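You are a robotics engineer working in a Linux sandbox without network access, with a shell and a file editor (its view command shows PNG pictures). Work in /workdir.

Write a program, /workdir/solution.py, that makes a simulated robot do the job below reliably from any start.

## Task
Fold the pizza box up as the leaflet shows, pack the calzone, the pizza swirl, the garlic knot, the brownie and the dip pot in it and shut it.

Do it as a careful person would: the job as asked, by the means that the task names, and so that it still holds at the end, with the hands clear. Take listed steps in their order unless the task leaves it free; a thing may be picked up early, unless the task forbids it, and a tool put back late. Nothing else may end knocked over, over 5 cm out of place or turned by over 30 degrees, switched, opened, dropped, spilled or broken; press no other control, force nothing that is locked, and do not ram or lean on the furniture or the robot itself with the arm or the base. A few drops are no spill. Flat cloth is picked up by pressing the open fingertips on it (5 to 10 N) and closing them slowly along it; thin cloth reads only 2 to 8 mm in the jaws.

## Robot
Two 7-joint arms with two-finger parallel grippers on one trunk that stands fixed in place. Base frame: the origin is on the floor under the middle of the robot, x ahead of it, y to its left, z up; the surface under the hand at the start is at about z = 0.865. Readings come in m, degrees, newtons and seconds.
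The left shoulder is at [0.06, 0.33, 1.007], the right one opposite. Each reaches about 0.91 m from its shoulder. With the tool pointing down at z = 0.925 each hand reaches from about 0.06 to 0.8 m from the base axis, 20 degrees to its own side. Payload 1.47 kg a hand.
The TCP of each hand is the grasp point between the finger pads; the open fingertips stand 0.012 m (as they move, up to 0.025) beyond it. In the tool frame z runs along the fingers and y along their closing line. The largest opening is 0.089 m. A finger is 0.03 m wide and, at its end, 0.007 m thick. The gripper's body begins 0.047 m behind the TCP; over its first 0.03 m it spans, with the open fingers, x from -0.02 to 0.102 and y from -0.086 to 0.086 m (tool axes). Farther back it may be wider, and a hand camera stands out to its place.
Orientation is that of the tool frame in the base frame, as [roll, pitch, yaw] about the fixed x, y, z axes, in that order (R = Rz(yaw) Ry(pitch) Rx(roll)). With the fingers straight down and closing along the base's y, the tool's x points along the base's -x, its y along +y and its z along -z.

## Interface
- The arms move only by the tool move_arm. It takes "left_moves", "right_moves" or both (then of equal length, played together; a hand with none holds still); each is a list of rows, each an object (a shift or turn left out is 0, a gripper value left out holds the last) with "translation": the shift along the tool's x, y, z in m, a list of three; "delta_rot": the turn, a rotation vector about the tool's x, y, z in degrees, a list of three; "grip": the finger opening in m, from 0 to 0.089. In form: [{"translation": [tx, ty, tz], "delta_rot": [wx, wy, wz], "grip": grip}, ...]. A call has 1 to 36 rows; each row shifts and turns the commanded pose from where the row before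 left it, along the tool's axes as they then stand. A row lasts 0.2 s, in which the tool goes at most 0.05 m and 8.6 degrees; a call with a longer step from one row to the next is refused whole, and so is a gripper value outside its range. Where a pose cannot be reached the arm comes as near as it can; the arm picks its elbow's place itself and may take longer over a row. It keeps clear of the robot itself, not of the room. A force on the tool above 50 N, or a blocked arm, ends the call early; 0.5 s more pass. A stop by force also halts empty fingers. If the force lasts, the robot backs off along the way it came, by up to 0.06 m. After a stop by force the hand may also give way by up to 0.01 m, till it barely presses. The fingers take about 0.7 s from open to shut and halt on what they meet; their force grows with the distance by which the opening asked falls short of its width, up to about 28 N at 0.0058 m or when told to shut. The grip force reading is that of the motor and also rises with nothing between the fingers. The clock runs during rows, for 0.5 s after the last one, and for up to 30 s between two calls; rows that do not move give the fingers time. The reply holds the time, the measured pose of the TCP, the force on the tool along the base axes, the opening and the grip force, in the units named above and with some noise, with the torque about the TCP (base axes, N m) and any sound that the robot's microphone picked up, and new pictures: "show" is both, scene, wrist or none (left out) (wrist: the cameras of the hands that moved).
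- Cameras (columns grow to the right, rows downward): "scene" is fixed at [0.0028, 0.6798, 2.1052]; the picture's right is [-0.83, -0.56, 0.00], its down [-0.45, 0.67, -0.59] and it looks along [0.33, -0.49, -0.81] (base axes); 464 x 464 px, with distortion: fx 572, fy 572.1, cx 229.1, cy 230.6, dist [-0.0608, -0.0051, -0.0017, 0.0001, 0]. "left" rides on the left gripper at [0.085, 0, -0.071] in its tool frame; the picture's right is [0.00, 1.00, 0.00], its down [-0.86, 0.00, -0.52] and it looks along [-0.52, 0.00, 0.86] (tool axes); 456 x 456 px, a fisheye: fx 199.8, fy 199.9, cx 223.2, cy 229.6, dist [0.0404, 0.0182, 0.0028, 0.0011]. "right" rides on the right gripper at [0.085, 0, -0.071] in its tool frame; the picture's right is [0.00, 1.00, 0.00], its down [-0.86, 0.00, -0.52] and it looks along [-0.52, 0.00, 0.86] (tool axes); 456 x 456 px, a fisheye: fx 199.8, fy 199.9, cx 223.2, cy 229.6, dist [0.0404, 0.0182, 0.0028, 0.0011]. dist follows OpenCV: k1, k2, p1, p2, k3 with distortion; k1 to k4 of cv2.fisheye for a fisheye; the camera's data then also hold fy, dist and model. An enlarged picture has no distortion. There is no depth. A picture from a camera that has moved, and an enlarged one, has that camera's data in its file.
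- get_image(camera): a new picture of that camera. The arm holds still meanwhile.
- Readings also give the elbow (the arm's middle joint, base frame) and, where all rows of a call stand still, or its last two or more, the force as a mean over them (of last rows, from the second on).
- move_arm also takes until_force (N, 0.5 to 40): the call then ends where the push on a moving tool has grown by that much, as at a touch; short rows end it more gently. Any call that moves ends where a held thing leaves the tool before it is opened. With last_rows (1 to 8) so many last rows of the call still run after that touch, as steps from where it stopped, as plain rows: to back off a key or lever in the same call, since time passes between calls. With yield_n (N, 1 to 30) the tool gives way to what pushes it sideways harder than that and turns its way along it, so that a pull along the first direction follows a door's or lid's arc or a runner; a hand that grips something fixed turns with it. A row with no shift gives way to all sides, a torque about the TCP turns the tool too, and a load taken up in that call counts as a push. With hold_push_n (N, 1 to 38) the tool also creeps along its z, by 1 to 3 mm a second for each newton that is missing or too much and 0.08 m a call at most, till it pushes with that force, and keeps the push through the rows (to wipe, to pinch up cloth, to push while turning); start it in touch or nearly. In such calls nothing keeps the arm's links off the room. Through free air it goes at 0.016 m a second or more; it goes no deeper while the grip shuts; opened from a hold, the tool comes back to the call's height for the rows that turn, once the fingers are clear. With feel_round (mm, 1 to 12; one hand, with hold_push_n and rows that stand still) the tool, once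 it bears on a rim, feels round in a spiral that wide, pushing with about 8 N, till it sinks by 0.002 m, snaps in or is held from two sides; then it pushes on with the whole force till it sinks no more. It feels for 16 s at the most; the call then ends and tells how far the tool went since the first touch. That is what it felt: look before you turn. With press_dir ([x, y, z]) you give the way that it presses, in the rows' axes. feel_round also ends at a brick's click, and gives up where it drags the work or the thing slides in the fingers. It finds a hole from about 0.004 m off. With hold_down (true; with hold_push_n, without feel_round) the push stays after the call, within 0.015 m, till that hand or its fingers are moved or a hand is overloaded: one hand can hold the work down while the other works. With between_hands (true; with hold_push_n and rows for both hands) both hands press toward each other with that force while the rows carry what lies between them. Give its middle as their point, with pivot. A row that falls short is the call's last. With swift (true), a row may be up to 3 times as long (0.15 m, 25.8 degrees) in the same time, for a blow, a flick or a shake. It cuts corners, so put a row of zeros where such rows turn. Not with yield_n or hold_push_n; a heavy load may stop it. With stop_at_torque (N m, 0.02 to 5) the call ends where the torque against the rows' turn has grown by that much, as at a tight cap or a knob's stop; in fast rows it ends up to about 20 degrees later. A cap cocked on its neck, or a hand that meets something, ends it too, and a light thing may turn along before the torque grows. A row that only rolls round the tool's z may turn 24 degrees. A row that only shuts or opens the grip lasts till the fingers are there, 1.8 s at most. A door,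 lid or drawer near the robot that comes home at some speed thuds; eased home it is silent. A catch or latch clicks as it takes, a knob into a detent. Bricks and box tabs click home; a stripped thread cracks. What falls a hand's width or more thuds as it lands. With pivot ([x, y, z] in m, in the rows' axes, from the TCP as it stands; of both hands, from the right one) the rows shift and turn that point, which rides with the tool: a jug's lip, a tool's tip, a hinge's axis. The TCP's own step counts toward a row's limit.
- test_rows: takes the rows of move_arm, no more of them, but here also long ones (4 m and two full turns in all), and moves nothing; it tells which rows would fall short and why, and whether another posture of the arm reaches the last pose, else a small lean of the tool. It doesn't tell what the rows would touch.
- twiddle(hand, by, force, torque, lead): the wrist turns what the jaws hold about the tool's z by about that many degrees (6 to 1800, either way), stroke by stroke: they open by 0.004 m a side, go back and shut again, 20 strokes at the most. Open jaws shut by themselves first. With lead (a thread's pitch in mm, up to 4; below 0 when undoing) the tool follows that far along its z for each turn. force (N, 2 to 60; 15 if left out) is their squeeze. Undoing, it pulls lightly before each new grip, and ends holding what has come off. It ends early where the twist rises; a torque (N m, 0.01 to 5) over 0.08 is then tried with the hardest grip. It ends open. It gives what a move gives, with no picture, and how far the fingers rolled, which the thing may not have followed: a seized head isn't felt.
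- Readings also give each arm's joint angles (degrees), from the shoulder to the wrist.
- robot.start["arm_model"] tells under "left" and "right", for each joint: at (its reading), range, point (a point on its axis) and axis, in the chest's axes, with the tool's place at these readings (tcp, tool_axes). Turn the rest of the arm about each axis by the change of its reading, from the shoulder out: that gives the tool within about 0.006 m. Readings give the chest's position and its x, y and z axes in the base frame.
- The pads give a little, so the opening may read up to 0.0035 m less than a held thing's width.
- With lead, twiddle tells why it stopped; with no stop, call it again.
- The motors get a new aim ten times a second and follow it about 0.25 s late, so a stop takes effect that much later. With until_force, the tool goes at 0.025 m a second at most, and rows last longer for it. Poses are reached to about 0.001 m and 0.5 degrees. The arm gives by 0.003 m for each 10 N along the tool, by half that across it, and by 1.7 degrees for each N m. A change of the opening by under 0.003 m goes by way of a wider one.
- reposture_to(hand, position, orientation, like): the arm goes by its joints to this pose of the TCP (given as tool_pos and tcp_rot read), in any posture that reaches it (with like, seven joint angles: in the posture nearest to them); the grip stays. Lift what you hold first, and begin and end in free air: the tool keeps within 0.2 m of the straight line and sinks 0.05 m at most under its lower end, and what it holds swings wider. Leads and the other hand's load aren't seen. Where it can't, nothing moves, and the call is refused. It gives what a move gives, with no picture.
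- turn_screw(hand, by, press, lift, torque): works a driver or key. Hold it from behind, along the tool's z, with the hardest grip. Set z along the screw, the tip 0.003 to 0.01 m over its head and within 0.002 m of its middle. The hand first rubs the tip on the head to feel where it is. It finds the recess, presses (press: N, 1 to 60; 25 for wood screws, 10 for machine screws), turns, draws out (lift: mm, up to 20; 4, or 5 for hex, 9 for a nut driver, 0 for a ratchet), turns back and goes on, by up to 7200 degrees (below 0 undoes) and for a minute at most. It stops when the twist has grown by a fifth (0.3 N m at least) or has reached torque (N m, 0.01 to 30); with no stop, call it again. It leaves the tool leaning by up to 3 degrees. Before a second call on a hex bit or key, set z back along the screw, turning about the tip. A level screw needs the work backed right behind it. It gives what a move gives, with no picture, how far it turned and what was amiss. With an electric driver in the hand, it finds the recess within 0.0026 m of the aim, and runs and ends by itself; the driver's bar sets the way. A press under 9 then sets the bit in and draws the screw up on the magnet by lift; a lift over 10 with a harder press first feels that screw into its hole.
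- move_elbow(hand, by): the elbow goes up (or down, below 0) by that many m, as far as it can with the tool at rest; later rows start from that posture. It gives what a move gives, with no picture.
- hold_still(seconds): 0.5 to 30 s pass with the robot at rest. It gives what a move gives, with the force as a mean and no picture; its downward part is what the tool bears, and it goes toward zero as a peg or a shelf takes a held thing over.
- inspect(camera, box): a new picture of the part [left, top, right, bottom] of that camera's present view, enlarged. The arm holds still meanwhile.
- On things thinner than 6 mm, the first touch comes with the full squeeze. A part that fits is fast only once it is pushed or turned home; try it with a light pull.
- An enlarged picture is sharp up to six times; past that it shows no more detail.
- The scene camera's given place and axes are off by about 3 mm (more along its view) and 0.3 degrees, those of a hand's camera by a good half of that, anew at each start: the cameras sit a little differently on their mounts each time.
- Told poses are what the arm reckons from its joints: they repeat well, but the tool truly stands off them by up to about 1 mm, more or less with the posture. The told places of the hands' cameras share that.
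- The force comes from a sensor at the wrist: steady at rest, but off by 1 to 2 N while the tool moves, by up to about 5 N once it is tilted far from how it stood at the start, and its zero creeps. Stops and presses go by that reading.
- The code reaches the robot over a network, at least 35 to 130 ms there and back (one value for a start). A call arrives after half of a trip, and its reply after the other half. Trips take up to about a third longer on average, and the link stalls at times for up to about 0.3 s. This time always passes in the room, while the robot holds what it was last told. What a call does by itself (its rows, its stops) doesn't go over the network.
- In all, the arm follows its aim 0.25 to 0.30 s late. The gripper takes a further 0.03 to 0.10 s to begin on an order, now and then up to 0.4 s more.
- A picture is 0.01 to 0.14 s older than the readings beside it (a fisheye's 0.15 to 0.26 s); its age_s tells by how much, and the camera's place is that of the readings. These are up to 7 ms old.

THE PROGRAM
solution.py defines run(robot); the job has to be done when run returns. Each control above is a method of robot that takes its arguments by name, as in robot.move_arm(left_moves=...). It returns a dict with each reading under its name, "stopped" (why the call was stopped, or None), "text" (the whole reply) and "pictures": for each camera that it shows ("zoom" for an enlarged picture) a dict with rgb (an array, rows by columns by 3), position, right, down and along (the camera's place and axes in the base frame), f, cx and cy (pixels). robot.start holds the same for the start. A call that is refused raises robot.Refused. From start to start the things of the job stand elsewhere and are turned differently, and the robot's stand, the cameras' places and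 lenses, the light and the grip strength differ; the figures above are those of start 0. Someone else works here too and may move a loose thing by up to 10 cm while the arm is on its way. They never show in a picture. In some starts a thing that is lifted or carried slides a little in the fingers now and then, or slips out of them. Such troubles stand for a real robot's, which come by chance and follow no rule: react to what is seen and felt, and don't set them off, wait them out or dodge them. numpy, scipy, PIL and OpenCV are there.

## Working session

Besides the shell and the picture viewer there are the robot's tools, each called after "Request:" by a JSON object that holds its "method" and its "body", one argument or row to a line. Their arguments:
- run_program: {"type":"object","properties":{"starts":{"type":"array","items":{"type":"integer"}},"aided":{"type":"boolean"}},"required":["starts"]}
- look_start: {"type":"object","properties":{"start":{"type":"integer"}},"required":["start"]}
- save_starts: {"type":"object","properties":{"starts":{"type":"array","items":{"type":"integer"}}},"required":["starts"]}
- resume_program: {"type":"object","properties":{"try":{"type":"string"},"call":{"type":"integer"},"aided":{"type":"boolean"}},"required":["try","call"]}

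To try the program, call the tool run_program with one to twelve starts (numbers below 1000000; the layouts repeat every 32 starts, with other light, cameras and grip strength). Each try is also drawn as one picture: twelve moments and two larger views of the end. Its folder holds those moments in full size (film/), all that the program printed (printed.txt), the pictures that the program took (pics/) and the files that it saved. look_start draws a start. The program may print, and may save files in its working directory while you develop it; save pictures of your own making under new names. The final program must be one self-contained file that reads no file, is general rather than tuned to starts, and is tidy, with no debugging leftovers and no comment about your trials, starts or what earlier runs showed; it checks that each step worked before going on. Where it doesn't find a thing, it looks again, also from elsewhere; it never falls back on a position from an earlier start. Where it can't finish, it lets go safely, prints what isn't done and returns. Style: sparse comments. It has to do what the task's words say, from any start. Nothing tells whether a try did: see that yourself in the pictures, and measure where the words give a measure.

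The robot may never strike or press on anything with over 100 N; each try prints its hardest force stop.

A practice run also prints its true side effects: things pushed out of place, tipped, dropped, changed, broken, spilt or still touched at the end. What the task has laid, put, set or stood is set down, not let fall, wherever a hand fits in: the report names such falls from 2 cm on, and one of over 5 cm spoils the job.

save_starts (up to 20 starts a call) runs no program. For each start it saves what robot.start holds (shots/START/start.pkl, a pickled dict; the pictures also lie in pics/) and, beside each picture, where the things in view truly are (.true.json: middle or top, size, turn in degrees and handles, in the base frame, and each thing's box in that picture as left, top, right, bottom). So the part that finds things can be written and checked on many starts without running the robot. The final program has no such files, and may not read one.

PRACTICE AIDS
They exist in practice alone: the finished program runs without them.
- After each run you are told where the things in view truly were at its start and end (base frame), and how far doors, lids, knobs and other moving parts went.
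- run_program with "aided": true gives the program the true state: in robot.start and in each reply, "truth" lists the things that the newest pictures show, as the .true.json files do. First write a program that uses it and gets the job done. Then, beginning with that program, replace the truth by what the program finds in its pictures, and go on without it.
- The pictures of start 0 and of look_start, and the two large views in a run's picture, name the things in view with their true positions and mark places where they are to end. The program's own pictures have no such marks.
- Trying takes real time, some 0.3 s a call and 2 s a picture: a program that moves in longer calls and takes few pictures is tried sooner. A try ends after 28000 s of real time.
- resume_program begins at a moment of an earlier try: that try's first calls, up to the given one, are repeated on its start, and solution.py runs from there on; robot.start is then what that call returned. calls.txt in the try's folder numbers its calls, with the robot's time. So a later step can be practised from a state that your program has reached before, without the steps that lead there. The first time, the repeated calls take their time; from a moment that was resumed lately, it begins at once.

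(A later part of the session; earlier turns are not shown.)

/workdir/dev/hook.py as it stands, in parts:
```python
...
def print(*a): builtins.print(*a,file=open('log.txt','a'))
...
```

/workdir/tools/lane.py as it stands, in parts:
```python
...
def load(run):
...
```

```bash
cd /workdir; cat /tmp/fe.txt | cut -c1-250; ./st 058_start35 9 30 220; ./st 059_start46 11 50 330
```

```text
calzone 325 score [0.5  0.56 0.72] err [2.96 6.57 8.73] near [2.45 4.96 6.  ] yaw [1.  3.5]
   low: 045/0.300:0.50
   false: 6 S29:0.77/10V S55:0.70/11V S51:0.68/9V 055/49.142:0.68/15V S10:0.64/13V S30:0.58/160 045/12.163:0.37/11
pizza swirl 291 score [0.43 0.49 0.69] err [2.03 4.29 7.59] near [1.44 2.69 5.18] yaw [0. 0.]
   low: S47:0.43 049/27.183:0.44 049/27.192:0.45 S31:0.46 S16:0.46 S21:0.46
   false: 10 049/22.148:0.72/10 055/43.133:0.70/10 055/24.133:0.66/10 055/49.140:0.66/10 055/51.140:0.58/11 055/45.134:0.57/9 S26:0.52/11V
garlic knot 292 score [0.54 0.66 0.72] err [1.65 4.14 7.21] near [1.15 2.66 3.01] yaw [0. 0.]
   low:
   false: 0
brownie 335 score [0.57 0.64 0.74] err [2.3  6.06 8.62] near [1.67 3.67 4.53] yaw [1.  5.5]
   low:
   false: 20 055/45.216:0.77/9V 049/38.129:0.61/17V 049/34.164:0.60/18 045/30.162:0.60/9V 049/27.198:0.60/11 049/0.178:0.59/10 045/0.205:0.59/11
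dip pot 282 score [0.59 0.75 0.81] err [1.67 3.82 5.84] near [1.43 2.2  2.57] yaw [0. 0.]
   low:
   false: 0 049/34.187:0.35/10 045/0.183:0.27/9 055/42.143:0.24/30
== 9 crease the left wing
#1 t327 L(202,145,21)a(269,-7,0)F(0,0,0)g0 R(195,-36,12)a(-271,-1,-22)F(0,0,0)g0 Lw35 box(1,-1,-1)
#2 t328 R(193,-36,7)a(-271,-2,-22)F(2,-1,21)g0 Lw35 box(1,-1,-1)
#3 t330 L(201,145,7)a(269,-7,0)F(0,0,0)g0 Lw35 box(1,-1,-1)
#4 t331 L(202,145,1)a(269,-7,0)F(0,0,0)g0 Lw35 box(1,-1,-1) !! touch 
#5 t338 L(201,112,23)a(269,-7,0)F(1,3,-1)g0 Lw68 box(1,-1,-1)
#6 t343 L(202,66,15)a(269,-9,1)F(1,2,3)g0 Lw158 box(1,-1,-1) d134(55)
#7 t352 L(202,66,15)a(269,-9,1)F(1,2,3)g0 R(193,-36,7)a(-271,-3,-22)F(1,-2,29)g0 Lw158 box(1,-1,-1) d134(55)
#8 t357 L(202,121,72)a(269,-7,0)F(0,0,0)g0 box(1,-1,-1)
#9 t358 R(197,-37,13)a(-271,-1,-22)F(0,0,0)g0 box(1,-1,-1)
#10 t361 L(110,115,165)a(268,0,4)F(0,0,0)g0 R(110,-115,166)a(-272,0,-4)F(0,0,0)g0 box(1,-1,-1)
LOOK 12 [ 437.1 -166.7   -1.5] m0.64 err [-0.9  1.3  0.5] Lw95/94
END {'calzone': ('(-15,330,23)', 0), 'pizza swirl': ('(6,171,21)', 0), 'garlic knot': ('(-74,185,23)', 0), 'brownie': ('(-64,262,22)', 0), 'dip pot': ('(17,251,23)', 0)} {'Ls': 91, 'Rs': 90, 'LB': 89, 'RB': 88, 'bw': 0, 
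== 11 raise the lid and turn its flap in
#1 t365 L(10,36,11)a(268,1,22)F(-1,0,-1)g0 R(161,-73,110)a(-184,-16,9)F(0,0,0)g30 wt84 bw28 fl49 box(1,-2,1)
#2 t366 L(9,37,8)a(268,0,23)F(0,-3,16)g0 wt84 bw28 fl49 box(1,-2,1)
#3 t371 L(9,38,8)a(268,0,23)F(0,-3,20)g0 R(161,-73,110)a(-184,-16,9)F(0,0,0)g30 wt84 bw28 fl49 box(1,-2,1) REPOSTURE (15,2,0,71,0,-82,19)(13,2,0,114,-16,52,26)
#4 t374 R(180,-78,78)a(-184,-16,8)F(-1,2,0)g3 wt84 bw28 lid-1 fl49 box(1,-2,1)
#5 t377 R(75,-79,117)a(-189,-73,13)F(1,0,-5)g3 wt84 bw86 lid-1 fl49 box(1,-2,1)t1 d114(53)
#6 t378 L(13,33,19)a(268,1,22)F(0,-1,-1)g0 wt84 bw78 lid6 fl49 box(-4,0,-1)t1 d112(53)
#7 t383 L(77,129,243)a(221,2,85)F(-1,-3,-2)g50 wt84 bw77 lid7 fl49 box(-5,1,-1)t1
#8 t386 L(80,51,247)a(220,2,86)F(2,-5,3)g4 wt84 bw77 lid8 fl56 box(-7,0,0)t1
#9 t391 L(71,51,226)a(183,2,86)F(1,-6,-1)g4 wt84 bw76 lid8 fl91 box(-5,3,-1)t1
#10 t397 L(71,51,226)a(183,2,86)F(1,-6,-1)g4 R(73,-78,118)a(-189,-74,12)F(-3,2,-1)g3 wt84 bw76 lid8 fl91 box(-5,4,-1)t1
#11 t401 L(75,129,242)a(218,3,85)F(-1,-4,-2)g30 wt84 bw76 lid8 fl53 box(-7,-1,0)t1
#12 t405 R(130,-73,130)a(-185,-28,9)F(0,0,0)g30 wt84 bw30 fl53 box(2,-2,1)
#13 t409 L(20,115,200)a(268,0,4)F(0,0,0)g0 R(20,-116,200)a(-272,0,-4)F(0,0,0)g0 wt84 bw30 box(2,-2,1)
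LOOK 15 [ 437.3 -171.    -1.8] m0.53 err [-1.7  1.  -0.8] bw30/30 lid-0/-0 fl56/53
END {'calzone': ('(27,375,23)', 0), 'pizza swirl': ('(59,218,21)', 0), 'garlic knot': ('(-23,226,23)', 0), 'brownie': ('(-17,303,22)', 0), 'dip pot': ('(65,298,23)', 0)} {'Ls': 90, 'Rs': 90, 'LB': 88, 'RB': 89, 'fw': 89, 'wt': 84, 'iw': 95, 'bw': 30, 'lid': 0, 'Lw': 94, 'Rw': 96, 'fl': 53}
```

```bash
cd /workdir && python3 - <<'E'
import pickle,numpy as np
np.set_printoptions(precision=0,suppress=True,linewidth=200)
J=pickle.load(open('/workdir/runs/059_start46/joints.pkl','rb'))
for j in J: print(round(j['time_s']),np.array(j['right_joint angles']),np.array(j['right_elbow'])*1000,np.array(j['left_joint angles']))
E
for d in runs/055_start*; do ./st ${d#runs/} 11 7 400 | sed -n 5,6p | grep -o ' d1[0-9]*([0-9]*)' | tr '\n' ' '; echo -n "| "; done
```

```text
365 [-129.  -58.   90.   71. -122.  -82.  161.] [ 259. -170. 1160.] [ 43.  19.   3. 109.  24.  38. 116.]
366 [-129.  -58.   90.   71. -122.  -82.  161.] [ 259. -170. 1160.] [ 42.  19.   4. 111.  25.  36. 115.]
371 [ 13.   2.   0. 114. -16.  52.  26.] [ 121. -315. 1298.] [ 42.  18.   4. 111.  25.  36. 115.]
374 [ 12.   7.  -0. 114. -15.  46.  24.] [ 144. -312. 1292.] [ 42.  18.   4. 111.  25.  36. 115.]
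377 [   5.  -28.   15.  160. -128.   32.  147.] [ -35. -324. 1289.] [ 42.  18.   4. 111.  25.  36. 115.]
378 [   5.  -29.   15.  160. -128.   32.  147.] [ -36. -324. 1289.] [ 43.  19.   3. 108.  24.  40. 117.]
383 [   5.  -29.   15.  160. -128.   32.  147.] [ -36. -325. 1289.] [ 22.   6.  -7. 116.  93.  76.  10.]
386 [   5.  -29.   15.  160. -128.   32.  147.] [ -37. -325. 1288.] [ 26.  11.  -2. 110.  99.  68.   9.]
391 [   5.  -29.   15.  160. -128.   32.  148.] [ -37. -325. 1288.] [ 26.  11.  -2. 113. 100.  68. -31.]
397 [   5.  -29.   15.  160. -128.   32.  148.] [ -37. -325. 1288.] [ 26.  11.  -2. 113. 100.  68. -31.]
401 [   5.  -29.   15.  160. -128.   32.  147.] [ -36. -325. 1289.] [ 19.   6.  -5. 116.  93.  77.   8.]
405 [ 11. -12.   3. 130. -24.  38.  35.] [  52. -329. 1305.] [ 19.   7.  -5. 116.  93.  77.   8.]
409 [  2. -16.   2. 114.   5.  82.  94.] [  29. -329. 1303.] [ 38.  14.   5.  80.   1.  84. 132.]
```

```bash
cd /workdir && ./mk 'devrun(robot)'
```

```text
(no output)
```

Request:
{"method": "run_program", "body": {
  "starts": [40,46,49,67,53,57,58,61,62,63,64,76],
  "aided": true
}}

```text
start 40: the program ran to its end; ended at 605 s after 270 calls; force stops 0; side effects: none; picture: runs/060_start40/film.png
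truly, at the start (base frame, m): pizza box middle [0.46, -0.071, 0.866], turned -89.0 degrees; calzone middle [0.336, 0.144, 0.888], turned 167.0 degrees; pizza box inside top [0.462, -0.071, 0.868], turned -89.0 degrees; pizza swirl middle [0.342, 0.303, 0.886], turned 77.0 degrees; garlic knot middle [0.42, 0.277, 0.888], turned 77.0 degrees; brownie middle [0.397, 0.202, 0.887], turned 77.0 degrees; dip pot middle [0.318, 0.227, 0.888], turned 77.0 degrees; pizza box left side middle [0.459, 0.039, 0.866], turned to 0.0 degrees (shut 90.0, open 0.0); pizza box left back ear middle [0.574, 0.041, 0.866], turned to 0.0 degrees (shut 90.0, open 0.0); pizza box back wall middle [0.576, -0.07, 0.866], turned to -0.0 degrees (shut 90.0, open 0.0); pizza box left front ear middle [0.341, 0.038, 0.866], turned to -0.0 degrees (shut 90.0, open 0.0); pizza box front wall middle [0.344, -0.073, 0.866], turned to -0.0 degrees (shut 90.0, open 0.0); pizza box wall top middle [0.317, -0.073, 0.866], turned to -0.0 degrees (shut 90.0, open 0.0); pizza box right side middle [0.462, -0.182, 0.866], turned to 0.0 degrees (shut 90.0, open 0.0); pizza box inner wall middle [0.29, -0.074, 0.866], turned to 0.0 degrees (shut 90.0, open 0.0); toaster browning dial middle [0.642, 0.42, 0.903], turned to 100.0 degrees (shut 0.0, open 250.0)
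truly, at the end (base frame, m): pizza box right lid wing middle [0.434, -0.232, 0.894], turned to 94.9 degrees (shut 90.0, open 0.0); pizza box left lid wing middle [0.437, -0.072, 0.894], turned to 95.0 degrees (shut 90.0, open 0.0); pizza box right side middle [0.429, -0.238, 0.891], turned to 90.3 degrees (shut 90.0, open 0.0); pizza box left side middle [0.433, -0.066, 0.891], turned to 90.1 degrees (shut 90.0, open 0.0); pizza box lid middle [0.438, -0.152, 0.912], turned to 93.9 degrees (shut 90.0, open 0.0); pizza box wall top middle [0.343, -0.15, 0.915], turned to 83.2 degrees (shut 90.0, open 0.0); pizza box back wall middle [0.524, -0.154, 0.891], turned to 87.5 degrees (shut 90.0, open 0.0); pizza box lid flap middle [0.351, -0.15, 0.891], turned to 85.8 degrees (shut 90.0, open 0.0); pizza box inner wall middle [0.346, -0.15, 0.892], turned to 95.9 degrees (shut 90.0, open 0.0); pizza box front wall middle [0.339, -0.15, 0.891], turned to 89.4 degrees (shut 90.0, open 0.0); serving board middle [0.358, 0.214, 0.871], turned 73.0 degrees; slice of bread middle [0.595, 0.24, 0.893], turned -80.0 degrees; wooden board middle [0.685, 0.22, 0.876], turned -2.0 degrees; bread roll middle [0.745, 0.21, 0.91]
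truly, parts that move: pizza box left side turns from 90 (shut) to 0 (open) degrees: 0 at the start, 0 to 158 on the way, 90.1 at the end; pizza box left back ear turns from 90 (shut) to 0 (open) degrees: 0 at the start, -69.4 to 152.2 on the way, 89.4 at the end; pizza box back wall turns from 90 (shut) to 0 (open) degrees: -0 at the start, -0.2 to 90 on the way, 87.5 at the end; pizza box left front ear turns from 90 (shut) to 0 (open) degrees: -0 at the start, -69.4 to 155.9 on the way, 89.6 at the end; pizza box front wall turns from 90 (shut) to 0 (open) degrees: -0 at the start, -0 to 90.5 on the way, 89.4 at the end; pizza box wall top turns from 90 (shut) to 0 (open) degrees: -0 at the start, -0 to 91.1 on the way, 83.2 at the end; pizza box right side turns from 90 (shut) to 0 (open) degrees: 0 at the start, 0 to 158.1 on the way, 90.3 at the end; pizza box inner wall turns from 90 (shut) to 0 (open) degrees: 0 at the start, 0 to 109.2 on the way, 95.9 at the end

start 46: the program ran to its end; ended at 600 s after 267 calls; force stops 0; side effects: none; picture: runs/060_start46/film.png
truly, at the start (base frame, m): pizza box middle [0.527, -0.24, 0.866], turned -61.0 degrees; calzone middle [0.473, 0.202, 0.888], turned -1.0 degrees; pizza box inside top [0.529, -0.239, 0.868], turned -61.0 degrees; pizza swirl middle [0.502, 0.045, 0.886], turned -91.0 degrees; garlic knot middle [0.42, 0.054, 0.888], turned -91.0 degrees; brownie middle [0.427, 0.131, 0.887], turned -91.0 degrees; dip pot middle [0.509, 0.125, 0.888], turned -91.0 degrees; serving board middle [0.467, 0.128, 0.871], turned -95.0 degrees; pizza box left front ear middle [0.371, -0.201, 0.866], turned to -0.0 degrees (shut 90.0, open 0.0); pizza box left side middle [0.473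, -0.144, 0.866], turned to 0.0 degrees (shut 90.0, open 0.0); pizza box front wall middle [0.426, -0.297, 0.866], turned to -0.0 degrees (shut 90.0, open 0.0); pizza box wall top middle [0.403, -0.31, 0.866], turned to -0.0 degrees (shut 90.0, open 0.0); pizza box inner wall middle [0.379, -0.324, 0.866], turned to 0.0 degrees (shut 90.0, open 0.0); pizza box left back ear middle [0.574, -0.087, 0.866], turned to 0.0 degrees (shut 90.0, open 0.0); pizza box back wall middle [0.628, -0.183, 0.866], turned to -0.0 degrees (shut 90.0, open 0.0); slice of bread middle [0.695, 0.19, 0.893], turned -80.0 degrees
truly, at the end (base frame, m): pizza box left lid wing middle [0.437, -0.095, 0.894], turned to 93.3 degrees (shut 90.0, open 0.0); pizza box right lid wing middle [0.43, -0.256, 0.894], turned to 94.5 degrees (shut 90.0, open 0.0); pizza box left side middle [0.433, -0.089, 0.891], turned to 90.2 degrees (shut 90.0, open 0.0); pizza box right side middle [0.425, -0.261, 0.891], turned to 91.4 degrees (shut 90.0, open 0.0); pizza box lid middle [0.436, -0.176, 0.913], turned to 93.5 degrees (shut 90.0, open 0.0); pizza box back wall middle [0.522, -0.18, 0.891], turned to 87.4 degrees (shut 90.0, open 0.0); pizza box wall top middle [0.341, -0.171, 0.915], turned to 83.5 degrees (shut 90.0, open 0.0); pizza box inner wall middle [0.345, -0.171, 0.892], turned to 95.6 degrees (shut 90.0, open 0.0); pizza box front wall middle [0.337, -0.171, 0.891], turned to 89.4 degrees (shut 90.0, open 0.0); serving board middle [0.467, 0.128, 0.871], turned -95.0 degrees; slice of bread middle [0.695, 0.19, 0.893], turned -80.0 degrees
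truly, parts that move: pizza box left front ear turns from 90 (shut) to 0 (open) degrees: -0 at the start, -68.4 to 157.5 on the way, 89.6 at the end; pizza box left side turns from 90 (shut) to 0 (open) degrees: 0 at the start, 0 to 157.7 on the way, 90.2 at the end; pizza box front wall turns from 90 (shut) to 0 (open) degrees: -0 at the start, -0 to 90.5 on the way, 89.4 at the end; pizza box wall top turns from 90 (shut) to 0 (open) degrees: -0 at the start, -0 to 92.6 on the way, 83.5 at the end; pizza box inner wall turns from 90 (shut) to 0 (open) degrees: 0 at the start, 0 to 109.7 on the way, 95.6 at the end; pizza box left back ear turns from 90 (shut) to 0 (open) degrees: 0 at the start, -68.3 to 153.4 on the way, 89.4 at the end; pizza box back wall turns from 90 (shut) to 0 (open) degrees: -0 at the start, -0.2 to 90 on the way, 87.4 at the end; pizza box right side turns from 90 (shut) to 0 (open) degrees: 0 at the start, 0 to 158.5 on the way, 91.4 at the end

start 49: the program ran to its end; ended at 603 s after 270 calls; force stops 0; side effects: none; picture: runs/060_start49/film.png
truly, at the start (base frame, m): pizza box middle [0.473, -0.182, 0.866], turned -78.0 degrees; calzone middle [0.496, 0.226, 0.888], turned -5.0 degrees; pizza box inside top [0.475, -0.182, 0.868], turned -78.0 degrees; pizza swirl middle [0.515, 0.068, 0.886], turned -95.0 degrees; garlic knot middle [0.434, 0.082, 0.888], turned -95.0 degrees; brownie middle [0.445, 0.159, 0.887], turned -95.0 degrees; dip pot middle [0.527, 0.147, 0.888], turned -95.0 degrees; pizza box left front ear middle [0.335, -0.099, 0.866], turned to -0.0 degrees (shut 90.0, open 0.0); pizza box front wall middle [0.36, -0.207, 0.866], turned to -0.0 degrees (shut 90.0, open 0.0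); pizza box wall top middle [0.333, -0.213, 0.866], turned to -0.0 degrees (shut 90.0, open 0.0); pizza box inner wall middle [0.307, -0.218, 0.866], turned to -0.0 degrees (shut 90.0, open 0.0); pizza box left side middle [0.45, -0.074, 0.866], turned to 0.0 degrees (shut 90.0, open 0.0); pizza box right front ear middle [0.382, -0.315, 0.866], turned to -0.0 degrees (shut 90.0, open 0.0); pizza box right side middle [0.497, -0.29, 0.866], turned to 0.0 degrees (shut 90.0, open 0.0); pizza box left back ear middle [0.562, -0.05, 0.866], turned to 0.0 degrees (shut 90.0, open 0.0); pizza box back wall middle [0.586, -0.157, 0.866], turned to -0.0 degrees (shut 90.0, open 0.0)
truly, at the end (base frame, m): pizza box left lid wing middle [0.446, -0.073, 0.894], turned to 92.7 degrees (shut 90.0, open 0.0); pizza box right lid wing middle [0.442, -0.235, 0.894], turned to 93.6 degrees (shut 90.0, open 0.0); pizza box left side middle [0.442, -0.067, 0.891], turned to 89.9 degrees (shut 90.0, open 0.0); pizza box right side middle [0.437, -0.24, 0.891], turned to 89.9 degrees (shut 90.0, open 0.0); pizza box lid middle [0.447, -0.154, 0.912], turned to 93.9 degrees (shut 90.0, open 0.0); pizza box wall top middle [0.351, -0.152, 0.915], turned to 83.0 degrees (shut 90.0, open 0.0); pizza box back wall middle [0.532, -0.156, 0.891], turned to 87.5 degrees (shut 90.0, open 0.0); pizza box inner wall middle [0.355, -0.152, 0.892], turned to 96.1 degrees (shut 90.0, open 0.0); pizza box front wall middle [0.348, -0.151, 0.891], turned to 89.4 degrees (shut 90.0, open 0.0); serving board middle [0.485, 0.153, 0.871], turned -99.0 degrees; slice of bread middle [0.695, 0.24, 0.893], turned -80.0 degrees
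truly, parts that move: pizza box left front ear turns from 90 (shut) to 0 (open) degrees: -0 at the start, -68.1 to 155.6 on the way, 89.6 at the end; pizza box front wall turns from 90 (shut) to 0 (open) degrees: -0 at the start, -0 to 90.5 on the way, 89.4 at the end; pizza box wall top turns from 90 (shut) to 0 (open) degrees: -0 at the start, -0 to 91.9 on the way, 83 at the end; pizza box inner wall turns from 90 (shut) to 0 (open) degrees: -0 at the start, -0 to 109.5 on the way, 96.1 at the end; pizza box left side turns from 90 (shut) to 0 (open) degrees: 0 at the start, 0 to 157.6 on the way, 89.9 at the end; pizza box right front ear turns from 90 (shut) to 0 (open) degrees: -0 at the start, -68.1 to 154.5 on the way, 89.6 at the end; pizza box right side turns from 90 (shut) to 0 (open) degrees: 0 at the start, 0 to 157.6 on the way, 89.9 at the end; pizza box left back ear turns from 90 (shut) to 0 (open) degrees: 0 at the start, -68 to 155 on the way, 89.4 at the end

start 67: the program ran to its end; ended at 576 s after 258 calls; force stops 0; side effects: none; picture: runs/060_start67/film.png
truly, at the start (base frame, m): pizza box middle [0.465, -0.267, 0.866], turned -82.0 degrees; calzone middle [0.435, 0.161, 0.888], turned -6.0 degrees; pizza box inside top [0.466, -0.267, 0.868], turned -82.0 degrees; pizza swirl middle [0.45, 0.003, 0.886], turned -96.0 degrees; garlic knot middle [0.37, 0.019, 0.888], turned -96.0 degrees; brownie middle [0.383, 0.096, 0.887], turned -96.0 degrees; dip pot middle [0.464, 0.082, 0.888], turned -96.0 degrees; pizza box left front ear middle [0.333, -0.175, 0.866], turned to -0.0 degrees (shut 90.0, open 0.0); pizza box front wall middle [0.35, -0.284, 0.866], turned to -0.0 degrees (shut 90.0, open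 0.0); pizza box wall top middle [0.323, -0.288, 0.866], turned to -0.0 degrees (shut 90.0, open 0.0); pizza box inner wall middle [0.296, -0.291, 0.866], turned to -0.0 degrees (shut 90.0, open 0.0); serving board middle [0.422, 0.089, 0.871], turned -100.0 degrees; pizza box left side middle [0.449, -0.158, 0.866], turned to 0.0 degrees (shut 90.0, open 0.0); pizza box right front ear middle [0.364, -0.393, 0.866], turned to -0.0 degrees (shut 90.0, open 0.0); pizza box right side middle [0.481, -0.377, 0.866], turned to 0.0 degrees (shut 90.0, open 0.0); pizza box left back ear middle [0.563, -0.141, 0.866], turned to 0.0 degrees (shut 90.0, open 0.0)
truly, at the end (base frame, m): pizza box left lid wing middle [0.438, -0.096, 0.893], turned to 93.6 degrees (shut 90.0, open 0.0); pizza box right lid wing middle [0.437, -0.256, 0.894], turned to 95.9 degrees (shut 90.0, open 0.0); pizza box left side middle [0.434, -0.09, 0.891], turned to 90.7 degrees (shut 90.0, open 0.0); pizza box right side middle [0.432, -0.263, 0.891], turned to 90.1 degrees (shut 90.0, open 0.0); pizza box lid middle [0.44, -0.176, 0.912], turned to 94.0 degrees (shut 90.0, open 0.0); pizza box wall top middle [0.345, -0.175, 0.915], turned to 86.5 degrees (shut 90.0, open 0.0); pizza box back wall middle [0.526, -0.177, 0.891], turned to 87.5 degrees (shut 90.0, open 0.0); pizza box lid flap middle [0.353, -0.175, 0.89], turned to 85.7 degrees (shut 90.0, open 0.0); pizza box inner wall middle [0.348, -0.175, 0.891], turned to 92.6 degrees (shut 90.0, open 0.0); pizza box front wall middle [0.341, -0.175, 0.891], turned to 89.4 degrees (shut 90.0, open 0.0); serving board middle [0.422, 0.089, 0.871], turned -100.0 degrees; slice of bread middle [0.645, 0.14, 0.893], turned -80.0 degrees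; wooden board middle [0.735, 0.12, 0.876], turned -2.0 degrees; bread roll middle [0.795, 0.11, 0.91]
truly, parts that move: pizza box left front ear turns from 90 (shut) to 0 (open) degrees: -0 at the start, -68.4 to 157.6 on the way, 89.6 at the end; pizza box front wall turns from 90 (shut) to 0 (open) degrees: -0 at the start, -0 to 90.5 on the way, 89.4 at the end; pizza box wall top turns from 90 (shut) to 0 (open) degrees: -0 at the start, -0 to 92.4 on the way, 86.5 at the end; pizza box inner wall turns from 90 (shut) to 0 (open) degrees: -0 at the start, -0 to 109.3 on the way, 92.6 at the end; pizza box left side turns from 90 (shut) to 0 (open) degrees: 0 at the start, 0 to 157.7 on the way, 90.7 at the end; pizza box right front ear turns from 90 (shut) to 0 (open) degrees: -0 at the start, -70.9 to 155.1 on the way, 89.6 at the end; pizza box right side turns from 90 (shut) to 0 (open) degrees: 0 at the start, 0 to 158.4 on the way, 90.1 at the end; pizza box left back ear turns from 90 (shut) to 0 (open) degrees: 0 at the start, -68.3 to 153.7 on the way, 89.5 at the end

start 53: the program ran to its end; ended at 622 s after 277 calls; force stops 0; side effects: none; picture: runs/060_start53/film.png
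truly, at the start (base frame, m): pizza box middle [0.558, -0.221, 0.866], turned -96.0 degrees; calzone middle [0.492, 0.276, 0.888], turned -5.0 degrees; pizza box inside top [0.559, -0.221, 0.868], turned -96.0 degrees; pizza swirl middle [0.508, 0.117, 0.886], turned -95.0 degrees; garlic knot middle [0.427, 0.132, 0.888], turned -95.0 degrees; brownie middle [0.44, 0.209, 0.887], turned -95.0 degrees; dip pot middle [0.521, 0.196, 0.888], turned -95.0 degrees; serving board middle [0.479, 0.203, 0.871], turned -99.0 degrees; pizza box left front ear middle [0.451, -0.1, 0.866], turned to -0.0 degrees (shut 90.0, open 0.0); pizza box inner wall middle [0.388, -0.204, 0.866], turned to 0.0 degrees (shut 90.0, open 0.0); pizza box wall top middle [0.415, -0.207, 0.866], turned to -0.0 degrees (shut 90.0, open 0.0); pizza box front wall middle [0.442, -0.21, 0.866], turned to -0.0 degrees (shut 90.0, open 0.0); pizza box left side middle [0.568, -0.111, 0.866], turned to 0.0 degrees (shut 90.0, open 0.0); pizza box right front ear middle [0.43, -0.32, 0.866], turned to -0.0 degrees (shut 90.0, open 0.0); pizza box right side middle [0.547, -0.331, 0.866], turned to 0.0 degrees (shut 90.0, open 0.0); slice of bread middle [0.695, 0.09, 0.893], turned -80.0 degrees
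truly, at the end (base frame, m): pizza box right lid wing middle [0.442, -0.26, 0.893], turned to 95.4 degrees (shut 90.0, open 0.0); pizza box left lid wing middle [0.445, -0.098, 0.893], turned to 91.3 degrees (shut 90.0, open 0.0); pizza box right side middle [0.438, -0.266, 0.891], turned to 90.4 degrees (shut 90.0, open 0.0); pizza box left side middle [0.441, -0.093, 0.891], turned to 89.9 degrees (shut 90.0, open 0.0); pizza box lid middle [0.446, -0.179, 0.912], turned to 94.1 degrees (shut 90.0, open 0.0); pizza box wall top middle [0.351, -0.178, 0.915], turned to 82.9 degrees (shut 90.0, open 0.0); pizza box back wall middle [0.532, -0.181, 0.891], turned to 87.5 degrees (shut 90.0, open 0.0); pizza box lid flap middle [0.359, -0.178, 0.89], turned to 85.6 degrees (shut 90.0, open 0.0); pizza box inner wall middle [0.355, -0.178, 0.892], turned to 96.2 degrees (shut 90.0, open 0.0); pizza box front wall middle [0.348, -0.178, 0.891], turned to 89.4 degrees (shut 90.0, open 0.0); slice of bread middle [0.695, 0.09, 0.893], turned -80.0 degrees; serving board middle [0.479, 0.203, 0.871], turned -99.0 degrees; wooden board middle [0.785, 0.07, 0.876], turned -2.0 degrees; bread roll middle [0.845, 0.06, 0.91]
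truly, parts that move: pizza box left front ear turns from 90 (shut) to 0 (open) degrees: -0 at the start, -59 to 155.6 on the way, 89.6 at the end; pizza box inner wall turns from 90 (shut) to 0 (open) degrees: 0 at the start, 0 to 108.9 on the way, 96.2 at the end; pizza box wall top turns from 90 (shut) to 0 (open) degrees: -0 at the start, -0 to 94 on the way, 82.9 at the end; pizza box front wall turns from 90 (shut) to 0 (open) degrees: -0 at the start, -0 to 90.5 on the way, 89.4 at the end; pizza box left side turns from 90 (shut) to 0 (open) degrees: 0 at the start, 0 to 154.9 on the way, 89.9 at the end; pizza box right front ear turns from 90 (shut) to 0 (open) degrees: -0 at the start, -68.4 to 157 on the way, 89.6 at the end; pizza box right side turns from 90 (shut) to 0 (open) degrees: 0 at the start, 0 to 157.7 on the way, 90.4 at the end; pizza box left back ear turns from 90 (shut) to 0 (open) degrees: 0 at the start, -59 to 153.9 on the way, 89.4 at the end

start 57: the program ran to its end; ended at 581 s after 265 calls; force stops 0; side effects: none; picture: runs/060_start57/film.png
truly, at the start (base frame, m): pizza box middle [0.523, -0.114, 0.866], turned -73.0 degrees; calzone middle [0.413, 0.231, 0.888], turned 3.0 degrees; pizza box inside top [0.524, -0.113, 0.868], turned -73.0 degrees; pizza swirl middle [0.451, 0.076, 0.886], turned -87.0 degrees; garlic knot middle [0.369, 0.08, 0.888], turned -87.0 degrees; brownie middle [0.371, 0.158, 0.887], turned -87.0 degrees; dip pot middle [0.453, 0.156, 0.888], turned -87.0 degrees; serving board middle [0.411, 0.157, 0.871], turned -91.0 degrees; pizza box wall top middle [0.386, -0.156, 0.866], turned to -0.0 degrees (shut 90.0, open 0.0); pizza box inner wall middle [0.36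, -0.163, 0.866], turned to 0.0 degrees (shut 90.0, open 0.0); pizza box front wall middle [0.412, -0.148, 0.866], turned to -0.0 degrees (shut 90.0, open 0.0); pizza box left front ear middle [0.378, -0.042, 0.866], turned to -0.0 degrees (shut 90.0, open 0.0); pizza box right front ear middle [0.442, -0.254, 0.866], turned to -0.0 degrees (shut 90.0, open 0.0); pizza box left side middle [0.49, -0.008, 0.866], turned to 0.0 degrees (shut 90.0, open 0.0); pizza box right side middle [0.555, -0.22, 0.866], turned to 0.0 degrees (shut 90.0, open 0.0); pizza box back wall middle [0.633, -0.08, 0.866], turned to -0.0 degrees (shut 90.0, open 0.0)
truly, at the end (base frame, m): pizza box left lid wing middle [0.441, -0.07, 0.893], turned to 94.1 degrees (shut 90.0, open 0.0); pizza box right lid wing middle [0.436, -0.231, 0.893], turned to 94.9 degrees (shut 90.0, open 0.0); pizza box left side middle [0.436, -0.064, 0.891], turned to 89.9 degrees (shut 90.0, open 0.0); pizza box right side middle [0.431, -0.237, 0.891], turned to 90.1 degrees (shut 90.0, open 0.0); pizza box lid middle [0.441, -0.15, 0.912], turned to 94.3 degrees (shut 90.0, open 0.0); pizza box wall top middle [0.345, -0.147, 0.915], turned to 84.3 degrees (shut 90.0, open 0.0); pizza box back wall middle [0.526, -0.153, 0.891], turned to 87.5 degrees (shut 90.0, open 0.0); pizza box lid flap middle [0.354, -0.148, 0.889], turned to 85.4 degrees (shut 90.0, open 0.0); pizza box inner wall middle [0.349, -0.148, 0.892], turned to 94.8 degrees (shut 90.0, open 0.0); pizza box front wall middle [0.342, -0.147, 0.891], turned to 89.4 degrees (shut 90.0, open 0.0); serving board middle [0.411, 0.157, 0.871], turned -91.0 degrees; slice of bread middle [0.645, 0.24, 0.893], turned -80.0 degrees; wooden board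 middle [0.735, 0.22, 0.876], turned -2.0 degrees
truly, parts that move: pizza box wall top turns from 90 (shut) to 0 (open) degrees: -0 at the start, -0 to 92.6 on the way, 84.3 at the end; pizza box inner wall turns from 90 (shut) to 0 (open) degrees: 0 at the start, 0 to 109.7 on the way, 94.8 at the end; pizza box front wall turns from 90 (shut) to 0 (open) degrees: -0 at the start, -0 to 90.5 on the way, 89.4 at the end; pizza box left front ear turns from 90 (shut) to 0 (open) degrees: -0 at the start, -68.8 to 154.7 on the way, 89.6 at the end; pizza box right front ear turns from 90 (shut) to 0 (open) degrees: -0 at the start, -66.9 to 156.7 on the way, 89.6 at the end; pizza box left side turns from 90 (shut) to 0 (open) degrees: 0 at the start, 0 to 157.8 on the way, 89.9 at the end; pizza box right side turns from 90 (shut) to 0 (open) degrees: 0 at the start, 0 to 157.3 on the way, 90.1 at the end; pizza box back wall turns from 90 (shut) to 0 (open) degrees: -0 at the start, -0.2 to 89.7 on the way, 87.5 at the end

start 58: the program ran to its end; ended at 604 s after 276 calls; force stops 0; side effects: none; picture: runs/060_start58/film.png
truly, at the start (base frame, m): pizza box middle [0.467, -0.222, 0.866], turned -98.0 degrees; calzone middle [0.355, 0.198, 0.888], turned 17.0 degrees; pizza box inside top [0.468, -0.222, 0.868], turned -98.0 degrees; pizza swirl middle [0.431, 0.058, 0.886], turned -73.0 degrees; garlic knot middle [0.351, 0.041, 0.888], turned -73.0 degrees; brownie middle [0.333, 0.117, 0.887], turned -73.0 degrees; dip pot middle [0.413, 0.136, 0.888], turned -73.0 degrees; pizza box left front ear middle [0.366, -0.096, 0.866], turned to -0.0 degrees (shut 90.0, open 0.0); pizza box front wall middle [0.352, -0.206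, 0.866], turned to -0.0 degrees (shut 90.0, open 0.0); pizza box wall top middle [0.325, -0.202, 0.866], turned to -0.0 degrees (shut 90.0, open 0.0); pizza box left side middle [0.482, -0.113, 0.866], turned to 0.0 degrees (shut 90.0, open 0.0); serving board middle [0.372, 0.126, 0.871], turned -77.0 degrees; pizza box inner wall middle [0.298, -0.198, 0.866], turned to 0.0 degrees (shut 90.0, open 0.0); pizza box right front ear middle [0.335, -0.315, 0.866], turned to -0.0 degrees (shut 90.0, open 0.0); pizza box left back ear middle [0.596, -0.129, 0.866], turned to 0.0 degrees (shut 90.0, open 0.0); slice of bread middle [0.595, 0.14, 0.893], turned -80.0 degrees
truly, at the end (base frame, m): pizza box left lid wing middle [0.435, -0.097, 0.894], turned to 94.1 degrees (shut 90.0, open 0.0); pizza box right lid wing middle [0.434, -0.258, 0.894], turned to 93.9 degrees (shut 90.0, open 0.0); pizza box left side middle [0.431, -0.091, 0.891], turned to 90.7 degrees (shut 90.0, open 0.0); pizza box right side middle [0.43, -0.264, 0.891], turned to 89.9 degrees (shut 90.0, open 0.0); pizza box lid middle [0.437, -0.178, 0.912], turned to 93.8 degrees (shut 90.0, open 0.0); pizza box wall top middle [0.342, -0.177, 0.915], turned to 86.6 degrees (shut 90.0, open 0.0); pizza box back wall middle [0.523, -0.178, 0.891], turned to 87.5 degrees (shut 90.0, open 0.0); pizza box inner wall middle [0.346, -0.177, 0.891], turned to 92.5 degrees (shut 90.0, open 0.0); pizza box front wall middle [0.339, -0.177, 0.891], turned to 89.4 degrees (shut 90.0, open 0.0); serving board middle [0.372, 0.126, 0.871], turned -77.0 degrees; slice of bread middle [0.595, 0.14, 0.893], turned -80.0 degrees; wooden board middle [0.685, 0.12, 0.876], turned -2.0 degrees; bread roll middle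 [0.745, 0.11, 0.91]
truly, parts that move: pizza box left front ear turns from 90 (shut) to 0 (open) degrees: -0 at the start, -68.5 to 157.4 on the way, 89.6 at the end; pizza box front wall turns from 90 (shut) to 0 (open) degrees: -0 at the start, -0 to 90.5 on the way, 89.4 at the end; pizza box wall top turns from 90 (shut) to 0 (open) degrees: -0 at the start, -0 to 92 on the way, 86.6 at the end; pizza box left side turns from 90 (shut) to 0 (open) degrees: 0 at the start, 0 to 157.7 on the way, 90.7 at the end; pizza box inner wall turns from 90 (shut) to 0 (open) degrees: 0 at the start, 0 to 109.5 on the way, 92.5 at the end; pizza box right front ear turns from 90 (shut) to 0 (open) degrees: -0 at the start, -68.2 to 154.2 on the way, 89.6 at the end; pizza box left back ear turns from 90 (shut) to 0 (open) degrees: 0 at the start, -68.5 to 153.9 on the way, 89.5 at the end; pizza box right side turns from 90 (shut) to 0 (open) degrees: 0 at the start, 0 to 157.6 on the way, 89.9 at the end

start 61: the program ran to its end; ended at 585 s after 262 calls; force stops 0; side effects: none; picture: runs/060_start61/film.png
truly, at the start (base frame, m): pizza box middle [0.496, -0.224, 0.866], turned -114.0 degrees; calzone middle [0.477, 0.218, 0.888], turned -5.0 degrees; pizza box inside top [0.497, -0.224, 0.868], turned -114.0 degrees; pizza swirl middle [0.494, 0.06, 0.886], turned -95.0 degrees; garlic knot middle [0.413, 0.075, 0.888], turned -95.0 degrees; brownie middle [0.425, 0.152, 0.887], turned -95.0 degrees; dip pot middle [0.506, 0.139, 0.888], turned -95.0 degrees; pizza box wall top middle [0.365, -0.166, 0.866], turned to -0.0 degrees (shut 90.0, open 0.0); pizza box inner wall middle [0.34, -0.155, 0.866], turned to -0.0 degrees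 (shut 90.0, open 0.0); pizza box front wall middle [0.39, -0.177, 0.866], turned to -0.0 degrees (shut 90.0, open 0.0); pizza box left front ear middle [0.433, -0.075, 0.866], turned to -0.0 degrees (shut 90.0, open 0.0); pizza box right front ear middle [0.344, -0.278, 0.866], turned to -0.0 degrees (shut 90.0, open 0.0); pizza box left side middle [0.54, -0.122, 0.866], turned to 0.0 degrees (shut 90.0, open 0.0); serving board middle [0.465, 0.146, 0.871], turned -99.0 degrees; pizza box right side middle [0.451, -0.325, 0.866], turned to 0.0 degrees (shut 90.0, open 0.0); pizza box back wall middle [0.602, -0.27, 0.866], turned to -0.0 degrees (shut 90.0, open 0.0)
truly, at the end (base frame, m): pizza box left lid wing middle [0.436, -0.096, 0.893], turned to 94.2 degrees (shut 90.0, open 0.0); pizza box right lid wing middle [0.435, -0.257, 0.893], turned to 95.1 degrees (shut 90.0, open 0.0); pizza box left side middle [0.432, -0.091, 0.891], turned to 91.3 degrees (shut 90.0, open 0.0); pizza box right side middle [0.43, -0.262, 0.891], turned to 91.5 degrees (shut 90.0, open 0.0); pizza box lid middle [0.438, -0.177, 0.912], turned to 94.2 degrees (shut 90.0, open 0.0); pizza box wall top middle [0.343, -0.176, 0.915], turned to 83.2 degrees (shut 90.0, open 0.0); pizza box back wall middle [0.524, -0.178, 0.891], turned to 87.5 degrees (shut 90.0, open 0.0); pizza box inner wall middle [0.346, -0.176, 0.892], turned to 95.9 degrees (shut 90.0, open 0.0); pizza box front wall middle [0.339, -0.176, 0.891], turned to 89.5 degrees (shut 90.0, open 0.0); serving board middle [0.465, 0.146, 0.871], turned -99.0 degrees; slice of bread middle [0.695, 0.19, 0.893], turned -80.0 degrees
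truly, parts that move: pizza box wall top turns from 90 (shut) to 0 (open) degrees: -0 at the start, -0 to 93.6 on the way, 83.2 at the end; pizza box inner wall turns from 90 (shut) to 0 (open) degrees: -0 at the start, -0 to 109.7 on the way, 95.9 at the end; pizza box front wall turns from 90 (shut) to 0 (open) degrees: -0 at the start, -0 to 90.5 on the way, 89.5 at the end; pizza box left front ear turns from 90 (shut) to 0 (open) degrees: -0 at the start, -71.4 to 157.4 on the way, 89.6 at the end; pizza box right front ear turns from 90 (shut) to 0 (open) degrees: -0 at the start, -68.3 to 158.3 on the way, 89.6 at the end; pizza box left side turns from 90 (shut) to 0 (open) degrees: 0 at the start, 0 to 158.6 on the way, 91.3 at the end; pizza box right side turns from 90 (shut) to 0 (open) degrees: 0 at the start, 0 to 157.6 on the way, 91.5 at the end; pizza box back wall turns from 90 (shut) to 0 (open) degrees: -0 at the start, -0.2 to 90.1 on the way, 87.5 at the end

start 62: the program ran to its end; ended at 624 s after 292 calls; force stops 0; side effects: none; picture: runs/060_start62/film.png
truly, at the start (base frame, m): pizza box middle [0.592, -0.263, 0.866], turned -110.0 degrees; calzone middle [0.591, 0.225, 0.888], turned -16.0 degrees; pizza box inside top [0.594, -0.264, 0.868], turned -110.0 degrees; pizza swirl middle [0.577, 0.066, 0.886], turned -106.0 degrees; garlic knot middle [0.5, 0.097, 0.888], turned -106.0 degrees; brownie middle [0.528, 0.17, 0.887], turned -106.0 degrees; dip pot middle [0.605, 0.141, 0.888], turned -106.0 degrees; pizza box inner wall middle [0.433, -0.205, 0.866], turned to -0.0 degrees (shut 90.0, open 0.0); pizza box wall top middle [0.458, -0.214, 0.866], turned to -0.0 degrees (shut 90.0, open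 0.0); pizza box front wall middle [0.484, -0.224, 0.866], turned to -0.0 degrees (shut 90.0, open 0.0); pizza box left front ear middle [0.52, -0.119, 0.866], turned to -0.0 degrees (shut 90.0, open 0.0); pizza box right front ear middle [0.444, -0.327, 0.866], turned to -0.0 degrees (shut 90.0, open 0.0); serving board middle [0.565, 0.156, 0.871], turned -110.0 degrees; pizza box left side middle [0.631, -0.16, 0.866], turned to 0.0 degrees (shut 90.0, open 0.0); pizza box right side middle [0.554, -0.367, 0.866], turned to 0.0 degrees (shut 90.0, open 0.0)
truly, at the end (base frame, m): pizza box left lid wing middle [0.543, -0.094, 0.894], turned to 92.8 degrees (shut 90.0, open 0.0); pizza box right lid wing middle [0.537, -0.255, 0.894], turned to 94.6 degrees (shut 90.0, open 0.0); pizza box left side middle [0.539, -0.088, 0.891], turned to 90.0 degrees (shut 90.0, open 0.0); pizza box right side middle [0.533, -0.261, 0.891], turned to 90.7 degrees (shut 90.0, open 0.0); pizza box lid middle [0.543, -0.175, 0.913], turned to 93.8 degrees (shut 90.0, open 0.0); pizza box wall top middle [0.447, -0.172, 0.915], turned to 85.8 degrees (shut 90.0, open 0.0); pizza box back wall middle [0.628, -0.178, 0.891], turned to 87.5 degrees (shut 90.0, open 0.0); pizza box lid flap middle [0.455, -0.172, 0.891], turned to 85.9 degrees (shut 90.0, open 0.0); pizza box inner wall middle [0.451, -0.172, 0.891], turned to 93.3 degrees (shut 90.0, open 0.0); pizza box front wall middle [0.444, -0.171, 0.891], turned to 89.4 degrees (shut 90.0, open 0.0); serving board middle [0.565, 0.156, 0.871], turned -110.0 degrees; slice of bread middle [0.795, 0.09, 0.893], turned -80.0 degrees; wooden board middle [0.885, 0.07, 0.876], turned -2.0 degrees; bread roll middle [0.945, 0.06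, 0.91]
truly, parts that move: pizza box inner wall turns from 90 (shut) to 0 (open) degrees: -0 at the start, -0 to 109.5 on the way, 93.3 at the end; pizza box wall top turns from 90 (shut) to 0 (open) degrees: -0 at the start, -0 to 92.8 on the way, 85.8 at the end; pizza box front wall turns from 90 (shut) to 0 (open) degrees: -0 at the start, -0.1 to 90.5 on the way, 89.4 at the end; pizza box left front ear turns from 90 (shut) to 0 (open) degrees: -0 at the start, -65.1 to 156.7 on the way, 89.6 at the end; pizza box right front ear turns from 90 (shut) to 0 (open) degrees: -0 at the start, -68 to 158.4 on the way, 89.6 at the end; pizza box left side turns from 90 (shut) to 0 (open) degrees: 0 at the start, 0 to 156.7 on the way, 90 at the end; pizza box right side turns from 90 (shut) to 0 (open) degrees: 0 at the start, 0 to 157.6 on the way, 90.7 at the end; pizza box left back ear turns from 90 (shut) to 0 (open) degrees: 0 at the start, -65 to 152.7 on the way, 89.4 at the end

start 63: the program ran to its end; ended at 604 s after 264 calls; force stops 0; side effects: none; picture: runs/060_start63/film.png
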